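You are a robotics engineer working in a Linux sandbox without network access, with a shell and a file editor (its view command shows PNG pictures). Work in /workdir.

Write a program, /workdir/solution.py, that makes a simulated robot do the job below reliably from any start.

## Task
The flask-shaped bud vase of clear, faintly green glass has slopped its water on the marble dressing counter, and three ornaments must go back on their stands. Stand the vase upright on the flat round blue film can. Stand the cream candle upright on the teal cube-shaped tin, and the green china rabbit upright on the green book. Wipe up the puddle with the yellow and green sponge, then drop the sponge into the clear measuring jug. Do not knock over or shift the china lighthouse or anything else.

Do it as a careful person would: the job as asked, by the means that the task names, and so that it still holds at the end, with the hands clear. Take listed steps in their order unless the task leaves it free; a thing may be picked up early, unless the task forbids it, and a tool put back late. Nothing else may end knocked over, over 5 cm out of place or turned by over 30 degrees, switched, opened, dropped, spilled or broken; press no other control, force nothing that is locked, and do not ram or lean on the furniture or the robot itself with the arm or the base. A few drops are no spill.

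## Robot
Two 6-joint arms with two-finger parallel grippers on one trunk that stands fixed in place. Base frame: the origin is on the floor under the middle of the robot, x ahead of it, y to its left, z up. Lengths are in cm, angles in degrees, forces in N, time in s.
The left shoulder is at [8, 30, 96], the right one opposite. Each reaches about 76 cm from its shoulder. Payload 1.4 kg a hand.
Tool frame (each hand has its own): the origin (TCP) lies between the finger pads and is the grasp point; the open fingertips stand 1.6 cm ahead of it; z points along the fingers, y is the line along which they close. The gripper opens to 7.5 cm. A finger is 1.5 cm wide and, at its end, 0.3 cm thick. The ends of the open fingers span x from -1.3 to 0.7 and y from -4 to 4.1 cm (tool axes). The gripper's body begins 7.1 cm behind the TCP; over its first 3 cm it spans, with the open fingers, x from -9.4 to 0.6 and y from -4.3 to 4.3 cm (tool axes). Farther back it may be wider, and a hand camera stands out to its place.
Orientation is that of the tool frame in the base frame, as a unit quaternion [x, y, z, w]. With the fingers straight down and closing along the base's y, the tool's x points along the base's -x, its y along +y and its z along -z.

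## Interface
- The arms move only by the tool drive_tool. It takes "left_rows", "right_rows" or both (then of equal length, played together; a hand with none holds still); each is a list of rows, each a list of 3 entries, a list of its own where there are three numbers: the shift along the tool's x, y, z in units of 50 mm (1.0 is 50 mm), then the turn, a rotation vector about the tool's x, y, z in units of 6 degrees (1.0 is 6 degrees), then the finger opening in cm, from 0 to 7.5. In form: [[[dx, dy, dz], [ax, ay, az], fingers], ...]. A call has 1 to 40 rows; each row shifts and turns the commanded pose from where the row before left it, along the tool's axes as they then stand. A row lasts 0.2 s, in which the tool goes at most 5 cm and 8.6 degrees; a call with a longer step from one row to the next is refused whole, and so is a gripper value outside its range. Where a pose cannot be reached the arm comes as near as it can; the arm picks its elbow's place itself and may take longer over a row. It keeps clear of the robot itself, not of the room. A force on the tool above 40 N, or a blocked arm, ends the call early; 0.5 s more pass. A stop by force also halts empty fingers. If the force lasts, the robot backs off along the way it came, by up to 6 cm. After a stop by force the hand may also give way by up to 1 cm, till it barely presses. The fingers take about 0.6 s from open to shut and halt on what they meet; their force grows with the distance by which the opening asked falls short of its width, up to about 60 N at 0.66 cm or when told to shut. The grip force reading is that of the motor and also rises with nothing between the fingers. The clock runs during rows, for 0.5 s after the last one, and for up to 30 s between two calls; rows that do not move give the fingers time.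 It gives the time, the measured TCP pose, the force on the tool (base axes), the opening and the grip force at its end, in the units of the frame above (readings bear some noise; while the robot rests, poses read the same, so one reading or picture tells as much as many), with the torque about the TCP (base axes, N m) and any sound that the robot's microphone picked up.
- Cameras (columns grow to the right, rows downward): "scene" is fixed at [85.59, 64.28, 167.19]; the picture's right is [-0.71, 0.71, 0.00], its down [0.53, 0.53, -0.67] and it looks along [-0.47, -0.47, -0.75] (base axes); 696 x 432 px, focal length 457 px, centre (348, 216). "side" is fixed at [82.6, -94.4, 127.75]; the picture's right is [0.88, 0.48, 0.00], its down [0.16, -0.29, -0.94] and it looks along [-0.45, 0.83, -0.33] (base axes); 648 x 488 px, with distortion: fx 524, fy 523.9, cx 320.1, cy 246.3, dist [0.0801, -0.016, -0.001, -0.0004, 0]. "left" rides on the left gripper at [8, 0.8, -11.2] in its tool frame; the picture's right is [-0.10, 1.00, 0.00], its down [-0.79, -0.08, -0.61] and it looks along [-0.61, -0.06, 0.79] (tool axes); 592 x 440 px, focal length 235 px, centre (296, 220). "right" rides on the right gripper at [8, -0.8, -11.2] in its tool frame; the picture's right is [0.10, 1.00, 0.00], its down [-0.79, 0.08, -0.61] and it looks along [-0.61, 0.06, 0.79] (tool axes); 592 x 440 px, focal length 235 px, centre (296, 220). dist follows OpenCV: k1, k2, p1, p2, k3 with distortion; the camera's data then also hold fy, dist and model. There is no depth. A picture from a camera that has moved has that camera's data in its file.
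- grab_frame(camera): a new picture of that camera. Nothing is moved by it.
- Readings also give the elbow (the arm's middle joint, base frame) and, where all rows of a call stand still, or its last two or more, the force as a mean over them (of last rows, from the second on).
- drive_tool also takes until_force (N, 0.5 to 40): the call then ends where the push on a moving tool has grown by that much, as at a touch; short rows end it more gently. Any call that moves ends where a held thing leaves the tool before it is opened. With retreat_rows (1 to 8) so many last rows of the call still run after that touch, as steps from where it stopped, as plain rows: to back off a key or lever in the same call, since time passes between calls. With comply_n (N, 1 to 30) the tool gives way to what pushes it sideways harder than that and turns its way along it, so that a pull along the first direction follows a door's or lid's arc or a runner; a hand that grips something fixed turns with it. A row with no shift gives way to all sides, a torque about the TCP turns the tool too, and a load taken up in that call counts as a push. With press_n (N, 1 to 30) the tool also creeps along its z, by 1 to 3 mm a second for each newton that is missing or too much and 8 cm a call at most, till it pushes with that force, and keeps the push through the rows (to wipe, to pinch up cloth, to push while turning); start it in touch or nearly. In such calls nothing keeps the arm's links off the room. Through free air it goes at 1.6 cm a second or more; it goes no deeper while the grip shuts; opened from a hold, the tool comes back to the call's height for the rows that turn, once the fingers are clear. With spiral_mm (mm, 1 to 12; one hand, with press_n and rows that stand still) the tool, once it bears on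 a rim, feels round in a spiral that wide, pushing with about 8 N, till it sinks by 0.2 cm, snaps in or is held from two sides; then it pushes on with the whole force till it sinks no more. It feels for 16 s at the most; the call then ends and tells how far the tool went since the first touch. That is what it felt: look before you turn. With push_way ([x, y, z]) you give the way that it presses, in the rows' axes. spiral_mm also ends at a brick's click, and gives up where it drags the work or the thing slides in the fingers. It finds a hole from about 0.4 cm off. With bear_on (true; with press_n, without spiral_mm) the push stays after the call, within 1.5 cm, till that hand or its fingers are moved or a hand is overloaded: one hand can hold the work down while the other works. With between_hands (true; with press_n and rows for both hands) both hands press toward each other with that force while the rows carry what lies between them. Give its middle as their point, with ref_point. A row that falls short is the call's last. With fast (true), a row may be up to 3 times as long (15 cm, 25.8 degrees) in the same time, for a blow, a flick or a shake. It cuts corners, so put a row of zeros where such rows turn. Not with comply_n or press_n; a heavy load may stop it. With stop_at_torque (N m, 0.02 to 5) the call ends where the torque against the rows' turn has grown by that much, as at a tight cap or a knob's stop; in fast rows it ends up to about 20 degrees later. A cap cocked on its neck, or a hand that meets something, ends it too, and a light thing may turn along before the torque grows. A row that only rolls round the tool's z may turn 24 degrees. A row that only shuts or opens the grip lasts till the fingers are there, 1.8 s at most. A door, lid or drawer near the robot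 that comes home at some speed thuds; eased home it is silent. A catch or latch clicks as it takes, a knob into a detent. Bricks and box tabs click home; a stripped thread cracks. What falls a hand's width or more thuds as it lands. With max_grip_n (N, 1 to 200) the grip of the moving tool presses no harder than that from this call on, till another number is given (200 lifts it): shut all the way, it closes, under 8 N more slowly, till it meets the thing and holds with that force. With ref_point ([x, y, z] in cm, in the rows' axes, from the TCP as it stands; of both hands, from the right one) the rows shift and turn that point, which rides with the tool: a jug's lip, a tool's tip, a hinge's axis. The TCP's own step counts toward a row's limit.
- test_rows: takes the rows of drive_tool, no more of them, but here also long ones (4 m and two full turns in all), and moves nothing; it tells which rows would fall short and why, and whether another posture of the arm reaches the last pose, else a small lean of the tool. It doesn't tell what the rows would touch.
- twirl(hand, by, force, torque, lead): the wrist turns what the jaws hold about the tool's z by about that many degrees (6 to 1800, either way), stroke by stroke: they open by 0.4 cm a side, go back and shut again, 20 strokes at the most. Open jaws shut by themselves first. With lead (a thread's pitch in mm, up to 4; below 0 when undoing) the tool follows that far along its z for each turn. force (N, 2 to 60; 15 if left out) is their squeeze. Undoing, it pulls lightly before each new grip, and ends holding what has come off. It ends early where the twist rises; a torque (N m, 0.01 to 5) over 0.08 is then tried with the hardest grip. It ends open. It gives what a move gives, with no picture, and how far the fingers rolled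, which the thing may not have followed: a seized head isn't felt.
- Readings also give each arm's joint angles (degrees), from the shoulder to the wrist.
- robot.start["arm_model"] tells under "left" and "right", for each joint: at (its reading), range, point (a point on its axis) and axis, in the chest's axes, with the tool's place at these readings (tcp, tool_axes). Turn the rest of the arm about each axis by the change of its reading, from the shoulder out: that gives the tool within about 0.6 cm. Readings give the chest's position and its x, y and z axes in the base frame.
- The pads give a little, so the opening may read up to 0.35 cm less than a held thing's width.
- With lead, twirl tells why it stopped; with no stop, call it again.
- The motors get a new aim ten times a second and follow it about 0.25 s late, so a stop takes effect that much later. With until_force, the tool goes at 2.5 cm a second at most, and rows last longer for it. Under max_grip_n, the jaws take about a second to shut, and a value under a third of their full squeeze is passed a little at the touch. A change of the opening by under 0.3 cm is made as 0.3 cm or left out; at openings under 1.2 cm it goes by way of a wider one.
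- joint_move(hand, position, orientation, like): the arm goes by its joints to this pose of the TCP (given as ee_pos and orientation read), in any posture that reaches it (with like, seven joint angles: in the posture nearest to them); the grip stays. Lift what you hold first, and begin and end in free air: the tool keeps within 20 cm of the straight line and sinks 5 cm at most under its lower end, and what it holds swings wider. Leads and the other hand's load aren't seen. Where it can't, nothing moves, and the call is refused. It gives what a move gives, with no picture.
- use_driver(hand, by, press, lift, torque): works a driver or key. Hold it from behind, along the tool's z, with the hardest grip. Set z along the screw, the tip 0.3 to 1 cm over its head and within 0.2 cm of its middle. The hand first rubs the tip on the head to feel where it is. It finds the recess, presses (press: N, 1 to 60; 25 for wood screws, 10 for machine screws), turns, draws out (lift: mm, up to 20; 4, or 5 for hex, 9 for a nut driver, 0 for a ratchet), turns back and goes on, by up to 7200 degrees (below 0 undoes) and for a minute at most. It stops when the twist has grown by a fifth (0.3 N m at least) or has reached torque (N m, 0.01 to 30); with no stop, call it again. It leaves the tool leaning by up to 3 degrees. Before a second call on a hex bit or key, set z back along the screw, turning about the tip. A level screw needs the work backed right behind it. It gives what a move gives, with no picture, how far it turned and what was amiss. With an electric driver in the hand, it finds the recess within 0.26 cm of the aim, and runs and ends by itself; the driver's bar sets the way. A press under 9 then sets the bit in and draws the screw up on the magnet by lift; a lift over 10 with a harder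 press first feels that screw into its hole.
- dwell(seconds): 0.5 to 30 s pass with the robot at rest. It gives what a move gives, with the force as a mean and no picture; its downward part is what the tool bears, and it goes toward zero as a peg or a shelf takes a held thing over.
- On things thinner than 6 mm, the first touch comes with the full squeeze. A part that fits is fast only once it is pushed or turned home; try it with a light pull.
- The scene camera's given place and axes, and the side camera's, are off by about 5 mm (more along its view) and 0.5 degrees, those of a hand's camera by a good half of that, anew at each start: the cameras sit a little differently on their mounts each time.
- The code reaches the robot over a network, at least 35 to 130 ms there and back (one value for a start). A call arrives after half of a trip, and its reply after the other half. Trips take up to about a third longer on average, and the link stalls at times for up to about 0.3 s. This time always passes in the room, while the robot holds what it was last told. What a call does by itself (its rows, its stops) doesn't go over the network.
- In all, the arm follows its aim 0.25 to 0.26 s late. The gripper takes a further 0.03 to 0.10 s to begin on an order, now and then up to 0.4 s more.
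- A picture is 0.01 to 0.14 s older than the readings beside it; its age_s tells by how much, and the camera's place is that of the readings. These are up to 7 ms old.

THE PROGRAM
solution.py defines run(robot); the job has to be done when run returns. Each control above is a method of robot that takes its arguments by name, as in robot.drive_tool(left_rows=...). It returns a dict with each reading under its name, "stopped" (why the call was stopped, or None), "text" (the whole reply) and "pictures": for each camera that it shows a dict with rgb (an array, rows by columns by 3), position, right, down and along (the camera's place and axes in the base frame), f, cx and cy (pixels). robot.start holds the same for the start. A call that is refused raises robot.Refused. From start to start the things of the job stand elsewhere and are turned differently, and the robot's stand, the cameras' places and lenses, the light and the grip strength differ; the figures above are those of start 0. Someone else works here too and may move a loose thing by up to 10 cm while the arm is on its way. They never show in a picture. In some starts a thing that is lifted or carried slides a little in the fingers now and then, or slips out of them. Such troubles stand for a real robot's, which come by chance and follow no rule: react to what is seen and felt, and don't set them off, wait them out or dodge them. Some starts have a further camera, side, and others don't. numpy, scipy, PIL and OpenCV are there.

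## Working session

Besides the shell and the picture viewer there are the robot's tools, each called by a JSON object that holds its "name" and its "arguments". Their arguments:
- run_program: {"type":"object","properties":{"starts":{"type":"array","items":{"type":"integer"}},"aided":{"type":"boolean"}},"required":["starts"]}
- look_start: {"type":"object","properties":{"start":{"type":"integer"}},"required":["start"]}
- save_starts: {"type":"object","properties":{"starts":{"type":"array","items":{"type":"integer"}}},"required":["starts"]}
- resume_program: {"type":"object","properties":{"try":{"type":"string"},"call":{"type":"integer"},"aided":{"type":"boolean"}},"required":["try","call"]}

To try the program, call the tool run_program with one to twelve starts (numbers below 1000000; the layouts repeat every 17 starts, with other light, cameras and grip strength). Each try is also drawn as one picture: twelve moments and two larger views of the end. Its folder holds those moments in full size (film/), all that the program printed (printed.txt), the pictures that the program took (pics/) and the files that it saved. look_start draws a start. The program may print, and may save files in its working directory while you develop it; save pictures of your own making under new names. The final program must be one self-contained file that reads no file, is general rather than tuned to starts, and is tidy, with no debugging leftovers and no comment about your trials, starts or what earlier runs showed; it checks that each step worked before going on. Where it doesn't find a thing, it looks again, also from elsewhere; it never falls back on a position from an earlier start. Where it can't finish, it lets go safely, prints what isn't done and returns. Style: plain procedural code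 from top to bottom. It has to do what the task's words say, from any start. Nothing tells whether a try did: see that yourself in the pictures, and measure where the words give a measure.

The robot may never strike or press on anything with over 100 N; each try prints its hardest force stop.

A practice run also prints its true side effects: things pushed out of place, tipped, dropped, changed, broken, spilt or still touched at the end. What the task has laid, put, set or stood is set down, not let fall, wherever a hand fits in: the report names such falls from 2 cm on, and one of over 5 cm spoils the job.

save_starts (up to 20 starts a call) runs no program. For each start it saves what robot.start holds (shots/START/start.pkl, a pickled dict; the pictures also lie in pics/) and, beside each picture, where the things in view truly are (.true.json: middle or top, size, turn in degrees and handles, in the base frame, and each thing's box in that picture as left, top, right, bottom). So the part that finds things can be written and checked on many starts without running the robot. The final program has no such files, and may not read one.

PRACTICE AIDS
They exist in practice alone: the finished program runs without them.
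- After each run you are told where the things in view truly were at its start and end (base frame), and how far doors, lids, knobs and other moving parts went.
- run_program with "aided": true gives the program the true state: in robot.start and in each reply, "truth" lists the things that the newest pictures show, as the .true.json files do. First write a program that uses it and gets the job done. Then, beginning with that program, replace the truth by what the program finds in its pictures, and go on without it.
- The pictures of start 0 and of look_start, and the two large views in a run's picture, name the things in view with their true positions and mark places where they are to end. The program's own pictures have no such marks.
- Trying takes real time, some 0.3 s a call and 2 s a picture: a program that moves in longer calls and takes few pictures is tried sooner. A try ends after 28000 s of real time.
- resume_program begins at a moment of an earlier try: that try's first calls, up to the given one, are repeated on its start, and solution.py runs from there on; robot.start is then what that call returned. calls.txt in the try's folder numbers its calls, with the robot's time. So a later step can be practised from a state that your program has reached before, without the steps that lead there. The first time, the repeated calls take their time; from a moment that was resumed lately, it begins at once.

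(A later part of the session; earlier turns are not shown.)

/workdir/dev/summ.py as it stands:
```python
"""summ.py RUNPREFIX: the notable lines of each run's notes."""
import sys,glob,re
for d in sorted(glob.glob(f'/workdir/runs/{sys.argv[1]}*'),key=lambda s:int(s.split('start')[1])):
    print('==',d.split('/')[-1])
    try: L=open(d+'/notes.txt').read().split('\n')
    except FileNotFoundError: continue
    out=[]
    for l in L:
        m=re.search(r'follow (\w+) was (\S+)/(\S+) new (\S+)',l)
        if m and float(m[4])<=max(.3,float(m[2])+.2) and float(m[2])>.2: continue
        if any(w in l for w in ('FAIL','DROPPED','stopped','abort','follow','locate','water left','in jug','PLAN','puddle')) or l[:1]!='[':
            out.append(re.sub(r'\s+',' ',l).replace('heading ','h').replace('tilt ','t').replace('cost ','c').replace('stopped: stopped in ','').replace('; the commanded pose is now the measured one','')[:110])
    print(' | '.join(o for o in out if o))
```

{"name": "run_program", "arguments": {"starts": [63,64,65,66,67,68,69,70,71,72,73,78], "aided": true}}

```text
start 63: the program ran to its end; ended at 242 s after 200 calls; force stops 0; side effects: none; picture: runs/012_start63/film.png
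truly, at the start (base frame, cm): green glass bud vase middle [47.2, 3.1, 87.5], turned -52.0 degrees; film can middle [60.0, 22.0, 82.0], turned 0.0 degrees; pillar candle middle [42.1, -11.9, 86.0], turned 178.0 degrees; tea tin middle [59.6, -15.7, 85.0], turned -76.0 degrees; china rabbit middle [46.2, -19.1, 86.0], turned 88.0 degrees; book middle [52.2, -42.1, 82.3], turned -88.0 degrees; sponge middle [48.2, 28.7, 82.7]; measuring jug middle [48.3, 56.1, 88.3], turned 169.0 degrees; china lighthouse middle [61.3, 1.3, 87.3], turned -165.0 degrees; mounted photo middle [70.5, -31.0, 81.1], turned -93.0 degrees; photo scanner scan key middle [70.0, -16.0, 86.4], slid to -0.0 (shut 0.0, open 0.4); penlight battery middle [72.0, 34.8, 82.1], turned 0.0 degrees; certificate card middle [71.0, 20.0, 81.2], turned -86.0 degrees; certificate card middle [71.0, 20.0, 81.1], turned -90.0 degrees; penlight battery middle [72.0, 38.8, 82.1], turned 0.0 degrees; battery tray middle [72.0, 41.0, 81.6], turned -90.0 degrees
truly, at the end (base frame, cm): green glass bud vase middle [61.3, 21.9, 89.4], turned -52.0 degrees; film can middle [60.0, 22.0, 82.0], turned 0.0 degrees; pillar candle middle [60.2, -15.6, 94.0], turned -152.0 degrees; tea tin middle [59.6, -15.7, 85.0], turned -76.0 degrees; china rabbit middle [52.0, -42.5, 88.5], turned 87.0 degrees; book middle [52.2, -42.1, 82.3], turned -88.0 degrees; sponge middle [49.5, 55.7, 86.2]; measuring jug middle [48.3, 56.1, 88.3], turned 169.0 degrees; china lighthouse middle [61.3, 1.3, 87.3], turned -165.0 degrees
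truly, parts that move: photo scanner scan key slides from 0 (shut) to 4 (open) mm: -0 at the start, -0 to -0 on the way, -0 at the end; keepsakes top drawer slides from 0 (shut) to 360 (open) mm: 0 at the start, 0 to 0 on the way, 0 at the end; photo scanner lamp carriage slides from 0 (shut) to 230 (open) mm: 0 at the start, 0 to 0 on the way, 0 at the end; photo scanner lid turns from 0 (shut) to 100 (open) degrees: -0 at the start, -0 to -0 on the way, -0 at the end; moisture meter power key slides from 0 (shut) to 4 (open) mm: -0 at the start, -0 to -0 on the way, -0 at the end; packing top drawer slides from 0 (shut) to 360 (open) mm: 0 at the start, 0 to 0 on the way, 0 at the end
All done.
calls 201 cpu 62 sim 239.7

start 64: the program ran to its end; ended at 267 s after 213 calls; force stops 0; side effects: none; picture: runs/012_start64/film.png
truly, at the start (base frame, cm): green glass bud vase middle [60.2, -1.2, 87.5], turned -42.0 degrees; film can middle [60.0, 17.0, 82.0], turned 0.0 degrees; pillar candle middle [46.3, -1.8, 86.0], turned -19.0 degrees; tea tin middle [59.7, -24.7, 85.0], turned 178.0 degrees; china rabbit middle [42.4, -24.6, 86.0], turned 150.0 degrees; book middle [48.8, -49.7, 82.3], turned 135.0 degrees; sponge middle [45.8, 29.6, 82.7]; measuring jug middle [49.7, 47.2, 88.3], turned 156.0 degrees; china lighthouse middle [62.3, -13.9, 87.3], turned -174.0 degrees; penlight battery middle [72.0, 29.8, 82.1], turned 0.0 degrees; penlight battery middle [72.0, 33.8, 82.1], turned 0.0 degrees; battery tray middle [72.0, 36.0, 81.6], turned -90.0 degrees; penlight battery middle [72.0, 37.8, 82.1], turned 0.0 degrees; penlight battery middle [72.0, 41.8, 82.1], turned 0.0 degrees; certificate card middle [71.0, 15.0, 81.2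], turned -86.0 degrees; certificate card middle [71.0, 15.0, 81.1], turned -90.0 degrees
truly, at the end (base frame, cm): green glass bud vase middle [60.7, 16.6, 89.4], turned -42.0 degrees; film can middle [60.0, 17.0, 82.0], turned 0.0 degrees; pillar candle middle [60.4, -24.8, 94.0], turned -16.0 degrees; tea tin middle [59.7, -24.7, 85.0], turned 178.0 degrees; china rabbit middle [49.3, -49.6, 88.5], turned 118.0 degrees; book middle [48.8, -49.7, 82.3], turned 135.0 degrees; sponge middle [50.2, 46.5, 86.2]; measuring jug middle [49.7, 47.2, 88.3], turned 156.0 degrees; china lighthouse middle [62.3, -13.9, 87.3], turned -174.0 degrees
truly, parts that move: photo scanner scan key slides from 0 (shut) to 4 (open) mm: -0 at the start, -0 to -0 on the way, -0 at the end; photo scanner lamp carriage slides from 0 (shut) to 230 (open) mm: 0 at the start, 0 to 0 on the way, 0 at the end; keepsakes top drawer slides from 0 (shut) to 360 (open) mm: 0 at the start, 0 to 0 on the way, 0 at the end; photo scanner lid turns from 0 (shut) to 100 (open) degrees: -0 at the start, -0 to -0 on the way, -0 at the end; hair dryer switch turns from 0 (shut) to 100 (open) degrees: 0 at the start, 0 to 0 on the way, 0 at the end; moisture meter power key slides from 0 (shut) to 4 (open) mm: -0 at the start, -0 to -0 on the way, -0 at the end; packing top drawer slides from 0 (shut) to 360 (open) mm: 0 at the start, 0 to 0 on the way, 0 at the end
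[92]    FAIL close_in rabbit
All done.
calls 214 cpu 68 sim 264.3

start 65: the program ran to its end; ended at 246 s after 203 calls; force stops 0; side effects: none; picture: runs/012_start65/film.png
truly, at the start (base frame, cm): green glass bud vase middle [56.5, -0.8, 87.5], turned -90.0 degrees; film can middle [63.8, 21.0, 82.0], turned -87.0 degrees; pillar candle middle [48.6, -10.7, 86.0], turned -157.0 degrees; tea tin middle [62.5, -23.3, 85.0], turned -49.0 degrees; china rabbit middle [49.7, -22.9, 86.0], turned -46.0 degrees; book middle [53.3, -43.1, 82.3], turned -99.0 degrees; sponge middle [47.9, 22.8, 82.7]; measuring jug middle [56.5, 46.9, 88.3], turned 155.0 degrees; china lighthouse middle [65.7, -7.1, 87.3], turned 168.0 degrees; photo scanner scan key middle [75.0, -21.0, 86.4], slid to -0.0 (shut 0.0, open 0.4); mounted photo middle [75.5, -36.0, 81.1], turned -93.0 degrees; penlight battery middle [77.0, 29.8, 82.1], turned 0.0 degrees; penlight battery middle [77.0, 33.8, 82.1], turned 0.0 degrees; battery tray middle [77.0, 36.0, 81.6], turned -90.0 degrees; penlight battery middle [77.0, 37.8, 82.1], turned 0.0 degrees; penny coin middle [58.0, 64.0, 81.5], turned -78.0 degrees
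truly, at the end (base frame, cm): green glass bud vase middle [64.7, 21.1, 89.4], turned -95.0 degrees; film can middle [63.8, 21.0, 82.0], turned -87.0 degrees; pillar candle middle [63.0, -23.5, 94.0], turned -157.0 degrees; tea tin middle [62.5, -23.3, 85.0], turned -49.0 degrees; china rabbit middle [53.3, -43.5, 88.5], turned -61.0 degrees; book middle [53.3, -43.1, 82.3], turned -99.0 degrees; sponge middle [58.1, 46.3, 85.9]; measuring jug middle [56.5, 46.9, 88.3], turned 155.0 degrees; china lighthouse middle [65.7, -7.1, 87.3], turned 168.0 degrees
truly, parts that move: photo scanner scan key slides from 0 (shut) to 4 (open) mm: -0 at the start, -0 to -0 on the way, -0 at the end; keepsakes top drawer slides from 0 (shut) to 360 (open) mm: 0 at the start, 0 to 0 on the way, 0 at the end; photo scanner lamp carriage slides from 0 (shut) to 230 (open) mm: 0 at the start, 0 to 0 on the way, 0 at the end; photo scanner lid turns from 0 (shut) to 100 (open) degrees: -0 at the start, -0 to -0 on the way, -0 at the end; hair dryer switch turns from 0 (shut) to 100 (open) degrees: 0 at the start, 0 to 0 on the way, 0 at the end; moisture meter power key slides from 0 (shut) to 4 (open) mm: -0 at the start, -0 to -0 on the way, -0 at the end; packing top drawer slides from 0 (shut) to 360 (open) mm: 0 at the start, 0 to 0 on the way, 0 at the end
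[11]    FAIL close_in vase
All done.
calls 204 cpu 67 sim 244.7

start 66: the program ran to its end; ended at 272 s after 214 calls; force stops 0; side effects: none; picture: runs/012_start66/film.png
truly, at the start (base frame, cm): green glass bud vase middle [44.3, -3.3, 87.5], turned -96.0 degrees; film can middle [54.0, 15.1, 82.0], turned -91.0 degrees; pillar candle middle [43.2, -13.6, 86.0], turned -158.0 degrees; tea tin middle [52.6, -25.3, 85.0], turned -2.0 degrees; china rabbit middle [37.0, -24.5, 86.0], turned 154.0 degrees; book middle [42.4, -52.0, 82.3], turned -49.0 degrees; sponge middle [39.3, 25.7, 82.7]; measuring jug middle [48.0, 47.2, 88.3], turned 159.0 degrees; china lighthouse middle [54.4, -10.2, 87.3], turned 125.0 degrees; photo scanner scan key middle [65.0, -21.0, 86.4], slid to -0.0 (shut 0.0, open 0.4); mounted photo middle [65.5, -36.0, 81.1], turned -93.0 degrees; penlight battery middle [67.0, 29.8, 82.1], turned 0.0 degrees; penlight battery middle [67.0, 33.8, 82.1], turned 0.0 degrees; battery tray middle [67.0, 36.0, 81.6], turned -90.0 degrees; penlight battery middle [67.0, 37.8, 82.1], turned 0.0 degrees; penlight battery middle [67.0, 41.8, 82.1], turned 0.0 degrees
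truly, at the end (base frame, cm): green glass bud vase middle [54.5, 15.1, 89.4], turned -92.0 degrees; film can middle [54.0, 15.1, 82.0], turned -91.0 degrees; pillar candle middle [52.9, -25.5, 94.0], turned -159.0 degrees; tea tin middle [52.6, -25.3, 85.0], turned -2.0 degrees; china rabbit middle [42.3, -52.0, 88.5], turned 154.0 degrees; book middle [42.4, -52.0, 82.3], turned -49.0 degrees; sponge middle [49.3, 46.1, 86.2]; measuring jug middle [48.0, 47.2, 88.3], turned 159.0 degrees; china lighthouse middle [54.4, -10.2, 87.3], turned 125.0 degrees
truly, parts that move: photo scanner scan key slides from 0 (shut) to 4 (open) mm: -0 at the start, -0 to -0 on the way, -0 at the end; keepsakes top drawer slides from 0 (shut) to 360 (open) mm: 0 at the start, 0 to 0 on the way, 0 at the end; photo scanner lamp carriage slides from 0 (shut) to 230 (open) mm: 0 at the start, 0 to 0 on the way, 0 at the end; photo scanner lid turns from 0 (shut) to 100 (open) degrees: -0 at the start, -0 to -0 on the way, -0 at the end; packing top drawer slides from 0 (shut) to 360 (open) mm: 0 at the start, 0 to 0 on the way, 0 at the end; moisture meter power key slides from 0 (shut) to 4 (open) mm: -0 at the start, -0 to -0 on the way, -0 at the end
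All done.
calls 215 cpu 65 sim 269.2

start 67: the program ran to its end; ended at 272 s after 231 calls; force stops 0; side effects: none; picture: runs/012_start67/film.png
truly, at the start (base frame, cm): green glass bud vase middle [45.7, -3.0, 87.5], turned -149.0 degrees; film can middle [58.8, 17.6, 82.0], turned -87.0 degrees; pillar candle middle [44.5, -24.4, 86.0], turned -78.0 degrees; tea tin middle [61.8, -20.3, 85.0], turned -5.0 degrees; china rabbit middle [51.6, -13.1, 86.0], turned -15.0 degrees; book middle [53.9, -48.9, 82.3], turned -150.0 degrees; sponge middle [45.2, 29.1, 82.7]; measuring jug middle [47.4, 45.7, 88.3], turned 141.0 degrees; china lighthouse middle [59.4, -6.6, 87.3], turned 1.0 degrees; penlight battery middle [72.0, 29.8, 82.1], turned 0.0 degrees; penlight battery middle [72.0, 33.8, 82.1], turned 0.0 degrees; battery tray middle [72.0, 36.0, 81.6], turned -90.0 degrees; penlight battery middle [72.0, 37.8, 82.1], turned 0.0 degrees; penlight battery middle [72.0, 41.8, 82.1], turned 0.0 degrees; certificate card middle [71.0, 15.0, 81.2], turned -86.0 degrees; certificate card middle [71.0, 15.0, 81.1], turned -90.0 degrees
truly, at the end (base frame, cm): green glass bud vase middle [60.1, 17.3, 89.4], turned -135.0 degrees; film can middle [58.8, 17.6, 82.0], turned -87.0 degrees; pillar candle middle [62.1, -20.4, 94.0], turned -69.0 degrees; tea tin middle [61.8, -20.3, 85.0], turned -5.0 degrees; china rabbit middle [54.3, -49.5, 88.5], turned -19.0 degrees; book middle [53.9, -48.9, 82.3], turned -150.0 degrees; sponge middle [48.6, 44.6, 86.2]; measuring jug middle [47.4, 45.7, 88.3], turned 141.0 degrees; china lighthouse middle [59.4, -6.6, 87.3], turned 1.0 degrees
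truly, parts that move: photo scanner scan key slides from 0 (shut) to 4 (open) mm: -0 at the start, -0 to -0 on the way, -0 at the end; keepsakes top drawer slides from 0 (shut) to 360 (open) mm: 0 at the start, 0 to 0 on the way, 0 at the end; photo scanner lamp carriage slides from 0 (shut) to 230 (open) mm: 0 at the start, 0 to 0 on the way, 0 at the end; photo scanner lid turns from 0 (shut) to 100 (open) degrees: -0 at the start, -0 to -0 on the way, -0 at the end; hair dryer switch turns from 0 (shut) to 100 (open) degrees: 0 at the start, 0 to 0 on the way, 0 at the end; moisture meter power key slides from 0 (shut) to 4 (open) mm: -0 at the start, -0 to -0 on the way, -0 at the end; packing top drawer slides from 0 (shut) to 360 (open) mm: 0 at the start, 0 to 0 on the way, 0 at the end
[69]    DROPPED candle [ 48.6 -23.1  87.6]
All done.
calls 232 cpu 70 sim 270.4

start 68: the program ran to its end; ended at 237 s after 201 calls; force stops 0; side effects: none; picture: runs/012_start68/film.png
truly, at the start (base frame, cm): green glass bud vase middle [55.5, -2.7, 87.5], turned 150.0 degrees; film can middle [55.0, 12.0, 82.0], turned 0.0 degrees; pillar candle middle [44.4, -14.3, 86.0], turned -180.0 degrees; tea tin middle [53.9, -28.8, 85.0], turned -175.0 degrees; china rabbit middle [38.6, -26.2, 86.0], turned -32.0 degrees; book middle [46.7, -47.0, 82.3], turned 122.0 degrees; sponge middle [40.9, 20.4, 82.7]; measuring jug middle [50.8, 41.3, 88.3], turned 162.0 degrees; china lighthouse middle [53.1, -18.7, 87.3], turned 111.0 degrees; penny coin middle [48.0, 59.0, 81.5], turned -78.0 degrees; photo scanner scan key middle [65.0, -26.0, 86.4], slid to -0.0 (shut 0.0, open 0.4); penlight battery middle [67.0, 28.8, 82.1], turned 0.0 degrees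; nickel coin middle [52.6, 59.2, 81.5], turned 8.0 degrees; penlight battery middle [67.0, 32.8, 82.1], turned 0.0 degrees; mounted photo middle [65.5, -41.0, 81.1], turned -93.0 degrees; battery tray middle [67.0, 31.0, 81.6], turned -90.0 degrees
truly, at the end (base frame, cm): green glass bud vase middle [55.4, 12.2, 89.4], turned 151.0 degrees; film can middle [55.0, 12.0, 82.0], turned 0.0 degrees; pillar candle middle [54.1, -28.8, 94.0], turned -180.0 degrees; tea tin middle [53.9, -28.8, 85.0], turned -175.0 degrees; china rabbit middle [46.7, -47.5, 88.5], turned -62.0 degrees; book middle [46.7, -47.0, 82.3], turned 122.0 degrees; sponge middle [51.4, 41.3, 86.2]; measuring jug middle [50.8, 41.3, 88.3], turned 162.0 degrees; china lighthouse middle [53.1, -18.7, 87.3], turned 111.0 degrees; penny coin middle [48.0, 59.0, 81.5], turned -78.0 degrees; photo scanner scan key middle [65.0, -26.0, 86.4], slid to -0.0 (shut 0.0, open 0.4)
truly, parts that move: photo scanner scan key slides from 0 (shut) to 4 (open) mm: -0 at the start, -0 to -0 on the way, -0 at the end; photo scanner lamp carriage slides from 0 (shut) to 230 (open) mm: 0 at the start, 0 to 0 on the way, 0 at the end; keepsakes top drawer slides from 0 (shut) to 360 (open) mm: 0 at the start, 0 to 0 on the way, 0 at the end; photo scanner lid turns from 0 (shut) to 100 (open) degrees: -0 at the start, -0 to -0 on the way, -0 at the end; hair dryer switch turns from 0 (shut) to 100 (open) degrees: 0 at the start, 0 to 0 on the way, 0 at the end; moisture meter power key slides from 0 (shut) to 4 (open) mm: -0 at the start, -0 to -0 on the way, -0 at the end; packing top drawer slides from 0 (shut) to 360 (open) mm: 0 at the start, 0 to 0 on the way, 0 at the end
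All done.
calls 202 cpu 65 sim 235.6

start 69: the program ran to its end; ended at 245 s after 198 calls; force stops 0; side effects: none; picture: runs/012_start69/film.png
truly, at the start (base frame, cm): green glass bud vase middle [62.8, 2.9, 87.5], turned 178.0 degrees; film can middle [64.0, 22.4, 82.0], turned -86.0 degrees; pillar candle middle [47.4, -9.1, 86.0], turned -34.0 degrees; tea tin middle [62.4, -24.4, 85.0], turned -19.0 degrees; china rabbit middle [50.5, -22.8, 86.0], turned 142.0 degrees; book middle [52.7, -42.3, 82.3], turned 152.0 degrees; sponge middle [49.0, 28.6, 82.7]; measuring jug middle [56.4, 49.3, 88.3], turned 32.0 degrees; china lighthouse middle [59.3, -11.1, 87.3], turned 136.0 degrees; photo scanner scan key middle [75.0, -21.0, 86.4], slid to -0.0 (shut 0.0, open 0.4); mounted photo middle [75.5, -36.0, 81.1], turned -93.0 degrees; penlight battery middle [77.0, 29.8, 82.1], turned 0.0 degrees; penlight battery middle [77.0, 33.8, 82.1], turned 0.0 degrees; battery tray middle [77.0, 36.0, 81.6], turned -90.0 degrees; penlight battery middle [77.0, 37.8, 82.1], turned 0.0 degrees; penny coin middle [58.0, 64.0, 81.5], turned -78.0 degrees
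truly, at the end (base frame, cm): green glass bud vase middle [65.0, 22.5, 89.4], turned 178.0 degrees; film can middle [64.0, 22.4, 82.0], turned -86.0 degrees; pillar candle middle [63.1, -24.6, 94.0], turned -33.0 degrees; tea tin middle [62.4, -24.4, 85.0], turned -19.0 degrees; china rabbit middle [52.7, -42.7, 88.5], turned 132.0 degrees; book middle [52.7, -42.3, 82.3], turned 152.0 degrees; sponge middle [54.4, 48.8, 86.2]; measuring jug middle [56.5, 49.3, 88.3], turned 31.0 degrees; china lighthouse middle [59.3, -11.1, 87.3], turned 136.0 degrees
truly, parts that move: photo scanner scan key slides from 0 (shut) to 4 (open) mm: -0 at the start, -0 to -0 on the way, -0 at the end; keepsakes top drawer slides from 0 (shut) to 360 (open) mm: 0 at the start, 0 to 0 on the way, 0 at the end; photo scanner lamp carriage slides from 0 (shut) to 230 (open) mm: 0 at the start, 0 to 0 on the way, 0 at the end; photo scanner lid turns from 0 (shut) to 100 (open) degrees: -0 at the start, -0 to -0 on the way, -0 at the end; moisture meter power key slides from 0 (shut) to 4 (open) mm: -0 at the start, -0 to -0 on the way, -0 at the end; packing top drawer slides from 0 (shut) to 360 (open) mm: 0 at the start, 0 to 0 on the way, 0 at the end
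All done.
calls 199 cpu 65 sim 242.1

start 70: the program ran to its end; ended at 276 s after 216 calls; force stops 0; side effects: none; picture: runs/012_start70/film.png
truly, at the start (base frame, cm): green glass bud vase middle [50.5, -9.3, 87.5], turned 105.0 degrees; film can middle [65.0, 12.0, 82.0], turned 0.0 degrees; pillar candle middle [48.7, -21.7, 86.0], turned -167.0 degrees; tea tin middle [60.6, -28.0, 85.0], turned 149.0 degrees; china rabbit middle [46.6, -30.7, 86.0], turned -160.0 degrees; book middle [52.6, -55.3, 82.3], turned 151.0 degrees; sponge middle [53.3, 25.1, 82.7]; measuring jug middle [55.3, 44.1, 88.3], turned -9.0 degrees; china lighthouse middle [60.5, -6.2, 87.3], turned -174.0 degrees; penny coin middle [58.0, 59.0, 81.5], turned -78.0 degrees; photo scanner scan key middle [75.0, -26.0, 86.4], slid to -0.0 (shut 0.0, open 0.4); penlight battery middle [77.0, 28.8, 82.1], turned 0.0 degrees; penlight battery middle [77.0, 32.8, 82.1], turned 0.0 degrees; nickel coin middle [62.6, 59.2, 81.5], turned 8.0 degrees; battery tray middle [77.0, 31.0, 81.6], turned -90.0 degrees; penlight battery middle [77.0, 24.8, 82.1], turned 0.0 degrees
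truly, at the end (base frame, cm): green glass bud vase middle [64.0, 12.6, 89.4], turned 92.0 degrees; film can middle [65.0, 12.0, 82.0], turned 0.0 degrees; pillar candle middle [61.4, -28.1, 94.0], turned -114.0 degrees; tea tin middle [60.6, -28.0, 85.0], turned 149.0 degrees; china rabbit middle [53.8, -55.9, 88.5], turned -158.0 degrees; book middle [52.6, -55.3, 82.3], turned 151.0 degrees; sponge middle [54.0, 44.5, 85.9]; measuring jug middle [55.4, 44.1, 88.3], turned -9.0 degrees; china lighthouse middle [60.5, -6.2, 87.3], turned -174.0 degrees
truly, parts that move: photo scanner scan key slides from 0 (shut) to 4 (open) mm: -0 at the start, -0 to -0 on the way, -0 at the end; keepsakes top drawer slides from 0 (shut) to 360 (open) mm: 0 at the start, 0 to 0 on the way, 0 at the end; photo scanner lamp carriage slides from 0 (shut) to 230 (open) mm: 0 at the start, 0 to 0 on the way, 0 at the end; photo scanner lid turns from 0 (shut) to 100 (open) degrees: -0 at the start, -0 to -0 on the way, -0 at the end; packing top drawer slides from 0 (shut) to 360 (open) mm: 0 at the start, 0 to 0 on the way, 0 at the end; moisture meter power key slides from 0 (shut) to 4 (open) mm: -0 at the start, -0 to -0 on the way, -0 at the end
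[12]    FAIL close_in vase
All done.
calls 217 cpu 67 sim 273.2

start 71: the program ran to its end; ended at 266 s after 214 calls; force stops 0; side effects: none; picture: runs/012_start71/film.png
truly, at the start (base frame, cm): green glass bud vase middle [48.6, -2.3, 87.5], turned -137.0 degrees; film can middle [60.0, 17.0, 82.0], turned 0.0 degrees; pillar candle middle [46.8, -14.8, 86.0], turned -149.0 degrees; tea tin middle [56.6, -25.5, 85.0], turned -112.0 degrees; china rabbit middle [44.2, -31.4, 86.0], turned -176.0 degrees; book middle [50.3, -52.8, 82.3], turned 118.0 degrees; sponge middle [41.9, 26.2, 82.7]; measuring jug middle [52.1, 41.3, 88.3], turned -7.0 degrees; china lighthouse middle [62.1, -3.7, 87.3], turned -39.0 degrees; photo scanner scan key middle [70.0, -21.0, 86.4], slid to -0.0 (shut 0.0, open 0.4); mounted photo middle [70.5, -36.0, 81.1], turned -93.0 degrees; mounted photo middle [70.0, -52.0, 81.1], turned -87.0 degrees; keepsakes top drawer middle [59.8, -2.5, 66.6], slid to 0.0 (shut 0.0, open 36.0); penny coin middle [53.0, 64.0, 81.5], turned -78.0 degrees; penlight battery middle [72.0, 29.8, 82.1], turned 0.0 degrees; penlight battery middle [72.0, 33.8, 82.1], turned 0.0 degrees
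truly, at the end (base frame, cm): green glass bud vase middle [61.0, 17.1, 89.4], turned -138.0 degrees; film can middle [60.0, 17.0, 82.0], turned 0.0 degrees; pillar candle middle [57.3, -25.7, 94.0], turned -149.0 degrees; tea tin middle [56.6, -25.5, 85.0], turned -112.0 degrees; china rabbit middle [50.6, -52.6, 88.5], turned -177.0 degrees; book middle [50.3, -52.8, 82.3], turned 117.0 degrees; sponge middle [49.9, 42.1, 86.2]; measuring jug middle [52.1, 41.3, 88.3], turned -7.0 degrees; china lighthouse middle [62.1, -3.7, 87.3], turned -39.0 degrees
truly, parts that move: photo scanner scan key slides from 0 (shut) to 4 (open) mm: -0 at the start, -0 to -0 on the way, -0 at the end; keepsakes top drawer slides from 0 (shut) to 360 (open) mm: 0 at the start, 0 to 0 on the way, 0 at the end; photo scanner lamp carriage slides from 0 (shut) to 230 (open) mm: 0 at the start, 0 to 0 on the way, 0 at the end; photo scanner lid turns from 0 (shut) to 100 (open) degrees: -0 at the start, -0 to -0 on the way, -0 at the end; hair dryer switch turns from 0 (shut) to 100 (open) degrees: 0 at the start, 0 to 0 on the way, 0 at the end; moisture meter power key slides from 0 (shut) to 4 (open) mm: -0 at the start, -0 to -0 on the way, -0 at the end; packing top drawer slides from 0 (shut) to 360 (open) mm: 0 at the start, 0 to 0 on the way, 0 at the end
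[100]    FAIL close_in rabbit
All done.
calls 215 cpu 66 sim 263.9

start 72: the program ran to its end; ended at 323 s after 237 calls; force stops 0; side effects: none; picture: runs/012_start72/film.png
truly, at the start (base frame, cm): green glass bud vase middle [55.6, 0.4, 87.5], turned -51.0 degrees; film can middle [58.5, 21.2, 82.0], turned -175.0 degrees; pillar candle middle [43.1, -5.9, 86.0], turned -29.0 degrees; tea tin middle [61.0, -23.0, 85.0], turned 0.0 degrees; china rabbit middle [50.1, -23.1, 86.0], turned 81.0 degrees; book middle [51.0, -46.9, 82.3], turned -82.0 degrees; sponge middle [44.8, 30.5, 82.7]; measuring jug middle [53.9, 48.2, 88.3], turned -152.0 degrees; china lighthouse middle [54.2, -10.5, 87.3], turned -1.0 degrees; photo scanner scan key middle [70.0, -21.0, 86.4], slid to -0.0 (shut 0.0, open 0.4); mounted photo middle [70.5, -36.0, 81.1], turned -93.0 degrees; penlight battery middle [72.0, 29.8, 82.1], turned 0.0 degrees; penlight battery middle [72.0, 33.8, 82.1], turned 0.0 degrees; battery tray middle [72.0, 36.0, 81.6], turned -90.0 degrees; penlight battery middle [72.0, 37.8, 82.1], turned 0.0 degrees; penlight battery middle [72.0, 41.8, 82.1], turned 0.0 degrees
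truly, at the end (base frame, cm): green glass bud vase middle [59.4, 21.0, 89.4], turned -50.0 degrees; film can middle [58.5, 21.2, 82.0], turned -175.0 degrees; pillar candle middle [61.8, -23.0, 94.0], turned -33.0 degrees; tea tin middle [61.0, -23.0, 85.0], turned 0.0 degrees; china rabbit middle [50.9, -47.3, 88.5], turned 82.0 degrees; book middle [51.0, -46.9, 82.3], turned -82.0 degrees; sponge middle [55.3, 48.2, 86.2]; measuring jug middle [53.9, 48.2, 88.3], turned -152.0 degrees; china lighthouse middle [54.2, -10.5, 87.3], turned -1.0 degrees
truly, parts that move: photo scanner scan key slides from 0 (shut) to 4 (open) mm: -0 at the start, -0 to -0 on the way, -0 at the end; keepsakes top drawer slides from 0 (shut) to 360 (open) mm: 0 at the start, 0 to 0 on the way, 0 at the end; photo scanner lamp carriage slides from 0 (shut) to 230 (open) mm: 0 at the start, 0 to 0 on the way, 0 at the end; photo scanner lid turns from 0 (shut) to 100 (open) degrees: -0 at the start, -0 to -0 on the way, -0 at the end; hair dryer switch turns from 0 (shut) to 100 (open) degrees: 0 at the start, 0 to 0 on the way, 0 at the end; moisture meter power key slides from 0 (shut) to 4 (open) mm: -0 at the start, -0 to -0 on the way, -0 at the end; packing top drawer slides from 0 (shut) to 360 (open) mm: 0 at the start, 0 to 0 on the way, 0 at the end
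All done.
calls 238 cpu 77 sim 320.4

start 73: the program ran to its end; ended at 243 s after 199 calls; force stops 0; side effects: none; picture: runs/012_start73/film.png
truly, at the start (base frame, cm): green glass bud vase middle [54.3, -1.0, 87.5], turned 16.0 degrees; film can middle [59.3, 19.7, 82.0], turned 95.0 degrees; pillar candle middle [43.6, -2.5, 86.0], turned 167.0 degrees; tea tin middle [59.5, -23.2, 85.0], turned 95.0 degrees; china rabbit middle [43.7, -16.6, 86.0], turned 126.0 degrees; book middle [52.7, -40.0, 82.3], turned -51.0 degrees; sponge middle [42.6, 21.3, 82.7]; measuring jug middle [57.2, 50.2, 88.3], turned 3.0 degrees; china lighthouse middle [57.7, -11.3, 87.3], turned -173.0 degrees; photo scanner scan key middle [70.0, -21.0, 86.4], slid to -0.0 (shut 0.0, open 0.4); mounted photo middle [70.5, -36.0, 81.1], turned -93.0 degrees; penlight battery middle [72.0, 29.8, 82.1], turned 0.0 degrees; penlight battery middle [72.0, 33.8, 82.1], turned 0.0 degrees; battery tray middle [72.0, 36.0, 81.6], turned -90.0 degrees; penlight battery middle [72.0, 37.8, 82.1], turned 0.0 degrees; penlight battery middle [72.0, 41.8, 82.1], turned 0.0 degrees
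truly, at the end (base frame, cm): green glass bud vase middle [59.9, 19.9, 89.4], turned 16.0 degrees; film can middle [59.3, 19.7, 82.0], turned 95.0 degrees; pillar candle middle [60.6, -23.2, 94.0], turned 167.0 degrees; tea tin middle [59.5, -23.2, 85.0], turned 95.0 degrees; china rabbit middle [53.3, -40.5, 88.5], turned 116.0 degrees; book middle [52.7, -40.0, 82.3], turned -51.0 degrees; sponge middle [54.8, 49.9, 86.2]; measuring jug middle [57.2, 50.2, 88.3], turned 3.0 degrees; china lighthouse middle [57.7, -11.3, 87.3], turned -173.0 degrees
truly, parts that move: photo scanner scan key slides from 0 (shut) to 4 (open) mm: -0 at the start, -0 to -0 on the way, -0 at the end; keepsakes top drawer slides from 0 (shut) to 360 (open) mm: 0 at the start, 0 to 0 on the way, 0 at the end; photo scanner lamp carriage slides from 0 (shut) to 230 (open) mm: 0 at the start, 0 to 0 on the way, 0 at the end; photo scanner lid turns from 0 (shut) to 100 (open) degrees: -0 at the start, -0 to -0 on the way, -0 at the end; hair dryer switch turns from 0 (shut) to 100 (open) degrees: 0 at the start, 0 to 0 on the way, 0 at the end; keepsakes second drawer slides from 0 (shut) to 360 (open) mm: 0 at the start, 0 to 0 on the way, 0 at the end; packing top drawer slides from 0 (shut) to 360 (open) mm: 0 at the start, 0 to 0 on the way, 0 at the end
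All done.
calls 200 cpu 62 sim 240.8

start 78: the program ran to its end; ended at 287 s after 248 calls; force stops 0; side effects: none; picture: runs/012_start78/film.png
truly, at the start (base frame, cm): green glass bud vase middle [65.2, -11.5, 87.5], turned 173.0 degrees; film can middle [65.0, 17.0, 82.0], turned 0.0 degrees; pillar candle middle [52.5, -4.1, 86.0], turned -54.0 degrees; tea tin middle [66.0, -23.0, 85.0], turned 0.0 degrees; china rabbit middle [56.0, -19.9, 86.0], turned 175.0 degrees; book middle [57.6, -42.4, 82.3], turned 23.0 degrees; sponge middle [50.0, 21.0, 82.7]; measuring jug middle [53.3, 38.5, 88.3], turned -110.0 degrees; china lighthouse middle [67.5, -0.2, 87.3], turned 92.0 degrees; photo scanner scan key middle [75.0, -21.0, 86.4], slid to -0.0 (shut 0.0, open 0.4); mounted photo middle [75.5, -36.0, 81.1], turned -93.0 degrees; mounted photo middle [75.0, -52.0, 81.1], turned -87.0 degrees; keepsakes top drawer middle [64.8, -2.5, 66.6], slid to 0.0 (shut 0.0, open 36.0); penny coin middle [58.0, 64.0, 81.5], turned -78.0 degrees; moisture meter middle [58.0, -70.0, 82.4], turned -82.0 degrees
truly, at the end (base frame, cm): green glass bud vase middle [66.2, 17.0, 89.4], turned -98.0 degrees; film can middle [65.0, 17.0, 82.0], turned 0.0 degrees; pillar candle middle [66.5, -23.4, 94.0], turned -54.0 degrees; tea tin middle [66.0, -23.0, 85.0], turned 0.0 degrees; china rabbit middle [57.2, -42.1, 88.5], turned 175.0 degrees; book middle [57.6, -42.4, 82.3], turned 23.0 degrees; sponge middle [52.7, 40.4, 86.2]; measuring jug middle [53.3, 38.5, 88.3], turned -110.0 degrees; china lighthouse middle [67.5, -0.2, 87.3], turned 92.0 degrees
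truly, parts that move: photo scanner scan key slides from 0 (shut) to 4 (open) mm: -0 at the start, -0 to -0 on the way, -0 at the end; keepsakes top drawer slides from 0 (shut) to 360 (open) mm: 0 at the start, 0 to 0 on the way, 0 at the end; photo scanner lamp carriage slides from 0 (shut) to 230 (open) mm: 0 at the start, 0 to 0 on the way, 0 at the end; photo scanner lid turns from 0 (shut) to 100 (open) degrees: -0 at the start, -0 to -0 on the way, -0 at the end; hair dryer switch turns from 0 (shut) to 100 (open) degrees: 0 at the start, 0 to 0 on the way, 0 at the end; moisture meter power key slides from 0 (shut) to 4 (open) mm: -0 at the start, -0 to -0 on the way, -0 at the end; packing top drawer slides from 0 (shut) to 360 (open) mm: 0 at the start, 0 to 0 on the way, 0 at the end
All done.
calls 249 cpu 75 sim 284.9
```

```bash
cd /workdir && python3 dev/summ.py 012 | cut -c1-1300; python3 dev/events.py $(ls runs | grep ^012) | grep -v "sponge was held"
```

```text
== 012_start63
[7] puddle [45.5 14. 81. ] core 0.96 area 53.125 | [7] PLAN vase left c0.3 h0 t42  | [53] PLAN candle right c0.9 h-40 t49  | [93] PLAN rabbit right c2.7 h30 t35  | [140] puddle [45.5 14. 81. ] core 1.06 area 55.4375 | [142] PLAN sponge left c2.3 h94 t0  | [178] water left 0.0 seen 1.00 | [196] in jug 0.67/3.00 | All done.
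== 012_start64
[7] puddle [45.7 9.2 81. ] core 0.57 area 48.0625 | [7] PLAN vase left c0.9 h-30 t49  | [46] PLAN candle right c0.3 h-0 t42  | [87] PLAN rabbit right c3.0 h84 t35  | [92] follow rabbit was -0.43/3.00 new 0.59 [ 4.7 -4.3 0. ] | [92] abort: moved [ 4.9 -4.4 0. ] swung 2 | [92] FAIL close_in rabbit | [96] PLAN rabbit right c3.2 h69 t35  | [147] puddle [45.7 9. 81. ] core 0.54 area 45.5 | [149] PLAN sponge left c7.4 h26 t14  | [191] water left 0.0 seen 1.00 | [209] in jug 0.61/2.47 | All done.
== 012_start65
[7] puddle [50.4 8.5 81. ] core 0.89 area 50.375 | [7] PLAN vase left c0.8 h-20 t49  | [11] follow vase was -0.50/2.64 new 0.80 [4.7 2.7 0. ] | [11] abort: moved [ 4.8 2.7 -0. ] swung 0 | [11] FAIL close_in vase | [16] follow vase was -0.20/1.97 new 0.84 [2.7 2.3 0. ] | [16] PLAN vase left c1.5 h-20 t56  | [57] PLAN candle right c0.8 h0 t49  | [96] PLAN rabbit right c3.6 h58 t42  | [143] puddle [50.9 8.5 81. ] core 0.83 area 50.0625 | [145] PLAN sponge left c8.4 h7 t28  | [180] water left 0.0 seen 1.00 | [199] in jug 0.71/2.97 | All done.
== 012_start66
[7] puddle [40.1 8. 81. ] core 0.84 area 48.3125 | [13] locate rabbit 0.40 [ 36.9 -26. 81. ] | [15] PLAN vase left c0.1 h-50 t35  | [63] PLAN candle right c0.0 h0 t28  | [104] PLAN rabbit right c3.2 h-73 t28  | [152] puddle [40.3 8. 81. ] core 0.79 area 44.1875 | [154] PLAN sponge left c2.7 h-74 t1  | [191] water left 0.0 seen 1.00 | [210] in jug 0.63/3.00 | All done.
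== 012_start67
[7] puddle [45.4 9.3 81. ] core 0.62 area 49.9375 | [7] PLAN vase left c0.2 h-20 t35  | [49] PLAN candle right c0.7 h-0 t49  | [69] row 5 (right hand): the held thing left the tool | [69] DROPPED candle [ 48.6 -23.1 87.6] | [75] PLAN candle right c0.7 h0 t49  | [119] PLAN rabbit right c5.9 h-55 t36  | [169] puddle [45.5 9. 81. ] core 0.60 area 47.125 | [171] PLAN sponge left c8.3 h18 t0  | [209] water left 0.0 seen 1.00 | [227] in jug 0.74/2.95 | All done.
== 012_start68
[7] puddle [40.3 4.3 81. ] core 0.96 area 50.875 | [7] PLAN vase left c0.7 h-30 t49  | [51] PLAN candle right c0.0 h0 t28  | [92] PLAN rabbit right c3.3 h80 t35  | [139] puddle [40.7 4.3 81. ] core 0.95 area 51.25 | [141] PLAN sponge left c3.2 h30 t0  | [179] water left 0.0 seen 1.00 | [197] in jug 0.63/2.42 | All done.
== 012_start69
[7] puddle [51.3 9.2 81. ] core 0.82 area 49.75 | [7] PLAN vase left c2.1 h-30 t56  | [49] PLAN candle right c0.5 h-0 t42  | [87] PLAN rabbit right c5.1 h53 t49  | [136] puddle [51.5 9.2 81. ] core 0.79 area 49.875 | [138] PLAN sponge left c10.7 h54 t28  | [174] water left 0.0 seen 1.00 | [194] in jug 0.79/2.83 | All done.
== 012_start70
[7] puddle [50.5 3. 81. ] core 0.90 area 49.4375 | [7] PLAN vase left c0.8 h-20 t49  | [12] follow vase was -0.32/2.89 new 0.82 [ 7.3 -5. 0. ] | [12] abort: moved [ 7.2 -4.9 0. ] swung 0 | [12] FAIL close_in vase | [16] PLAN vase left c5.4 h-20 t63  | [60] PLAN candle right c0.8 h-60 t42  | [100] PLAN rabbit right c2.7 h-38 t35  | [152] puddle [50.3 3.2 81. ] core 0.92 area 50.0625 | [154] PLAN sponge left c8.8 h-23 t28  | [194] water left 0.0 seen 1.00 | [212] in jug 0.67/2.31 | All done.
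== 012_start71
[7] puddle [46.2 8.7 81. ] core 0.75 area 52.0 | [7] PLAN vase left c0.3 h-20 t42  | [51] PLAN candle right c0.1 h-0 t35  | [95] PLAN rabbit right c3.3 h-42 t42  | [100] follow rabbit was -0.48/3.00 new 0.72 [-1.3 -5.6 -0. ] | [100] abort: moved [-1.3 -5.5 -0. ] swung 9 | [100] FAIL close_in rabbit | [104] PLAN rabbit right c2.7 h-62 t35  | [151] puddle [46.4 8.7 81. ] core 0.70 area 48.5625 | [153] PLAN sponge left c7.1 h-81 t0  | [192] water left 0.0 seen 1.00 | [210] in jug 0.69/2.31 | All done.
== 012_start72
[7] puddle [45.3 9. 81. ] core 0.68 area 53.1875 | [7] PLAN vase left c0.3 h-40 t42  | [45] PLAN candle right c0.3 h10 t42  | [88] PLAN rabbit right c2.7 h23 t35  | [134] puddle [45.5 9. 81. ] core 0.60 area 45.9375 | [136] PLAN sponge left c4.7 h11 t0  | [174] water left 11.0 seen 0.16 | [193] water left 4.1875 seen 0.14 | [215] water left 0.0 seen 1.00 | [233] in jug 0.75/2.56 | All done.
== 012_start73
[7] puddle [45.1 8.5 81. ] core 0.60 area 53.1875 | [7] PLAN vase left c0.9 h-30 t42  | [48] PLAN candle right c0.3 h0 t42  | [88] PLAN rabbit right c2.8 h71 t35  | [135] puddle [45.3 8.3 81. ] core 0.66 area 51.8125 | [137] PLAN sponge left c3.3 h95 t0  | [175] water left 0.0 seen 1.00 | [195] in jug 0.62/2.95 | All done.
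== 012_start78
[7] puddle [50.5 8.2 81. ] core 0.52 area 57.125 | [7] PLAN vase right c3.3 h10 t49 [58.20564261 2. 81. ] | [56] PLAN vase left c2.2 h-60 t49  | [99] PLAN candle right c1.4 h10 t56  | [137] PLAN rabbit right c4.7 h-41 t35  | [186] puddle [50.8 8.2 81. ] core 0.52 area 54.6875 | [188] PLAN sponge left c9.3 h32 t28  | [225] water left 0.0 seen 1.00 | [244] in jug 0.67/2.60 | All done.
012_start63
012_start64
   88 rabbit MOVED [ 42.4 -24.6  86. ] (call 87) -> [ 47.3 -28.9  86. ] tilt 0 yaw 150.0 147.0 hand at 10
012_start65
   8 vase MOVED [56.5 -0.8 87.5] (call 7) -> [60.6  1.9 87.6] tilt 1 yaw -90.0 -92.0 hand at 15
   12 vase MOVED [61.4  2.4 87.6] (call 11) -> [64.   4.1 87.5] tilt 0 yaw -91.0 -93.0 hand at 50
012_start66
012_start67
   41 vase was held [59.1 17.7 89.7] (call 40) -> [60.1 17.3 89.4] tilt 0 yaw -138.0 -135.0 hand at 2
   69 stopped in row 5 (right hand): the held thing left the tool; the comma
   69 candle was held [ 44.3 -24.3  89.4] (call 68) -> [ 46.  -23.6  86. ] tilt 0 yaw -77.0 -69.0 hand at 8
012_start68
012_start69
   121 rabbit was held [ 52.2 -43.3  88.8] (call 120) -> [ 52.7 -42.7  88.5] tilt 0 yaw 130.0 132.0 hand at 3
012_start70
   8 vase MOVED [50.5 -9.3 87.5] (call 7) -> [ 55.9 -12.9  87.5] tilt 0 yaw 105.0 106.0 hand at 18
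   9 vase MOVED [ 55.9 -12.9  87.5] (call 8) -> [ 57.7 -14.1  87.5] tilt 0 yaw 106.0 104.0 hand at 19
   31 vase was held [ 57.1 -13.5  88.5] (call 30) -> [ 57.8 -13.9  87.7] tilt 2 yaw 104.0 92.0 hand at 6
012_start71
   96 rabbit MOVED [ 44.2 -31.4  86. ] (call 95) -> [ 43.1 -36.9  86. ] tilt 0 yaw -176.0 178.0 hand at 13
012_start72
012_start73
012_start78
   48 vase was held [58.6  2.6 87.8] (call 47) -> [59.1  2.8 87.5] tilt 0 yaw -138.0 -138.0 hand at 3
```

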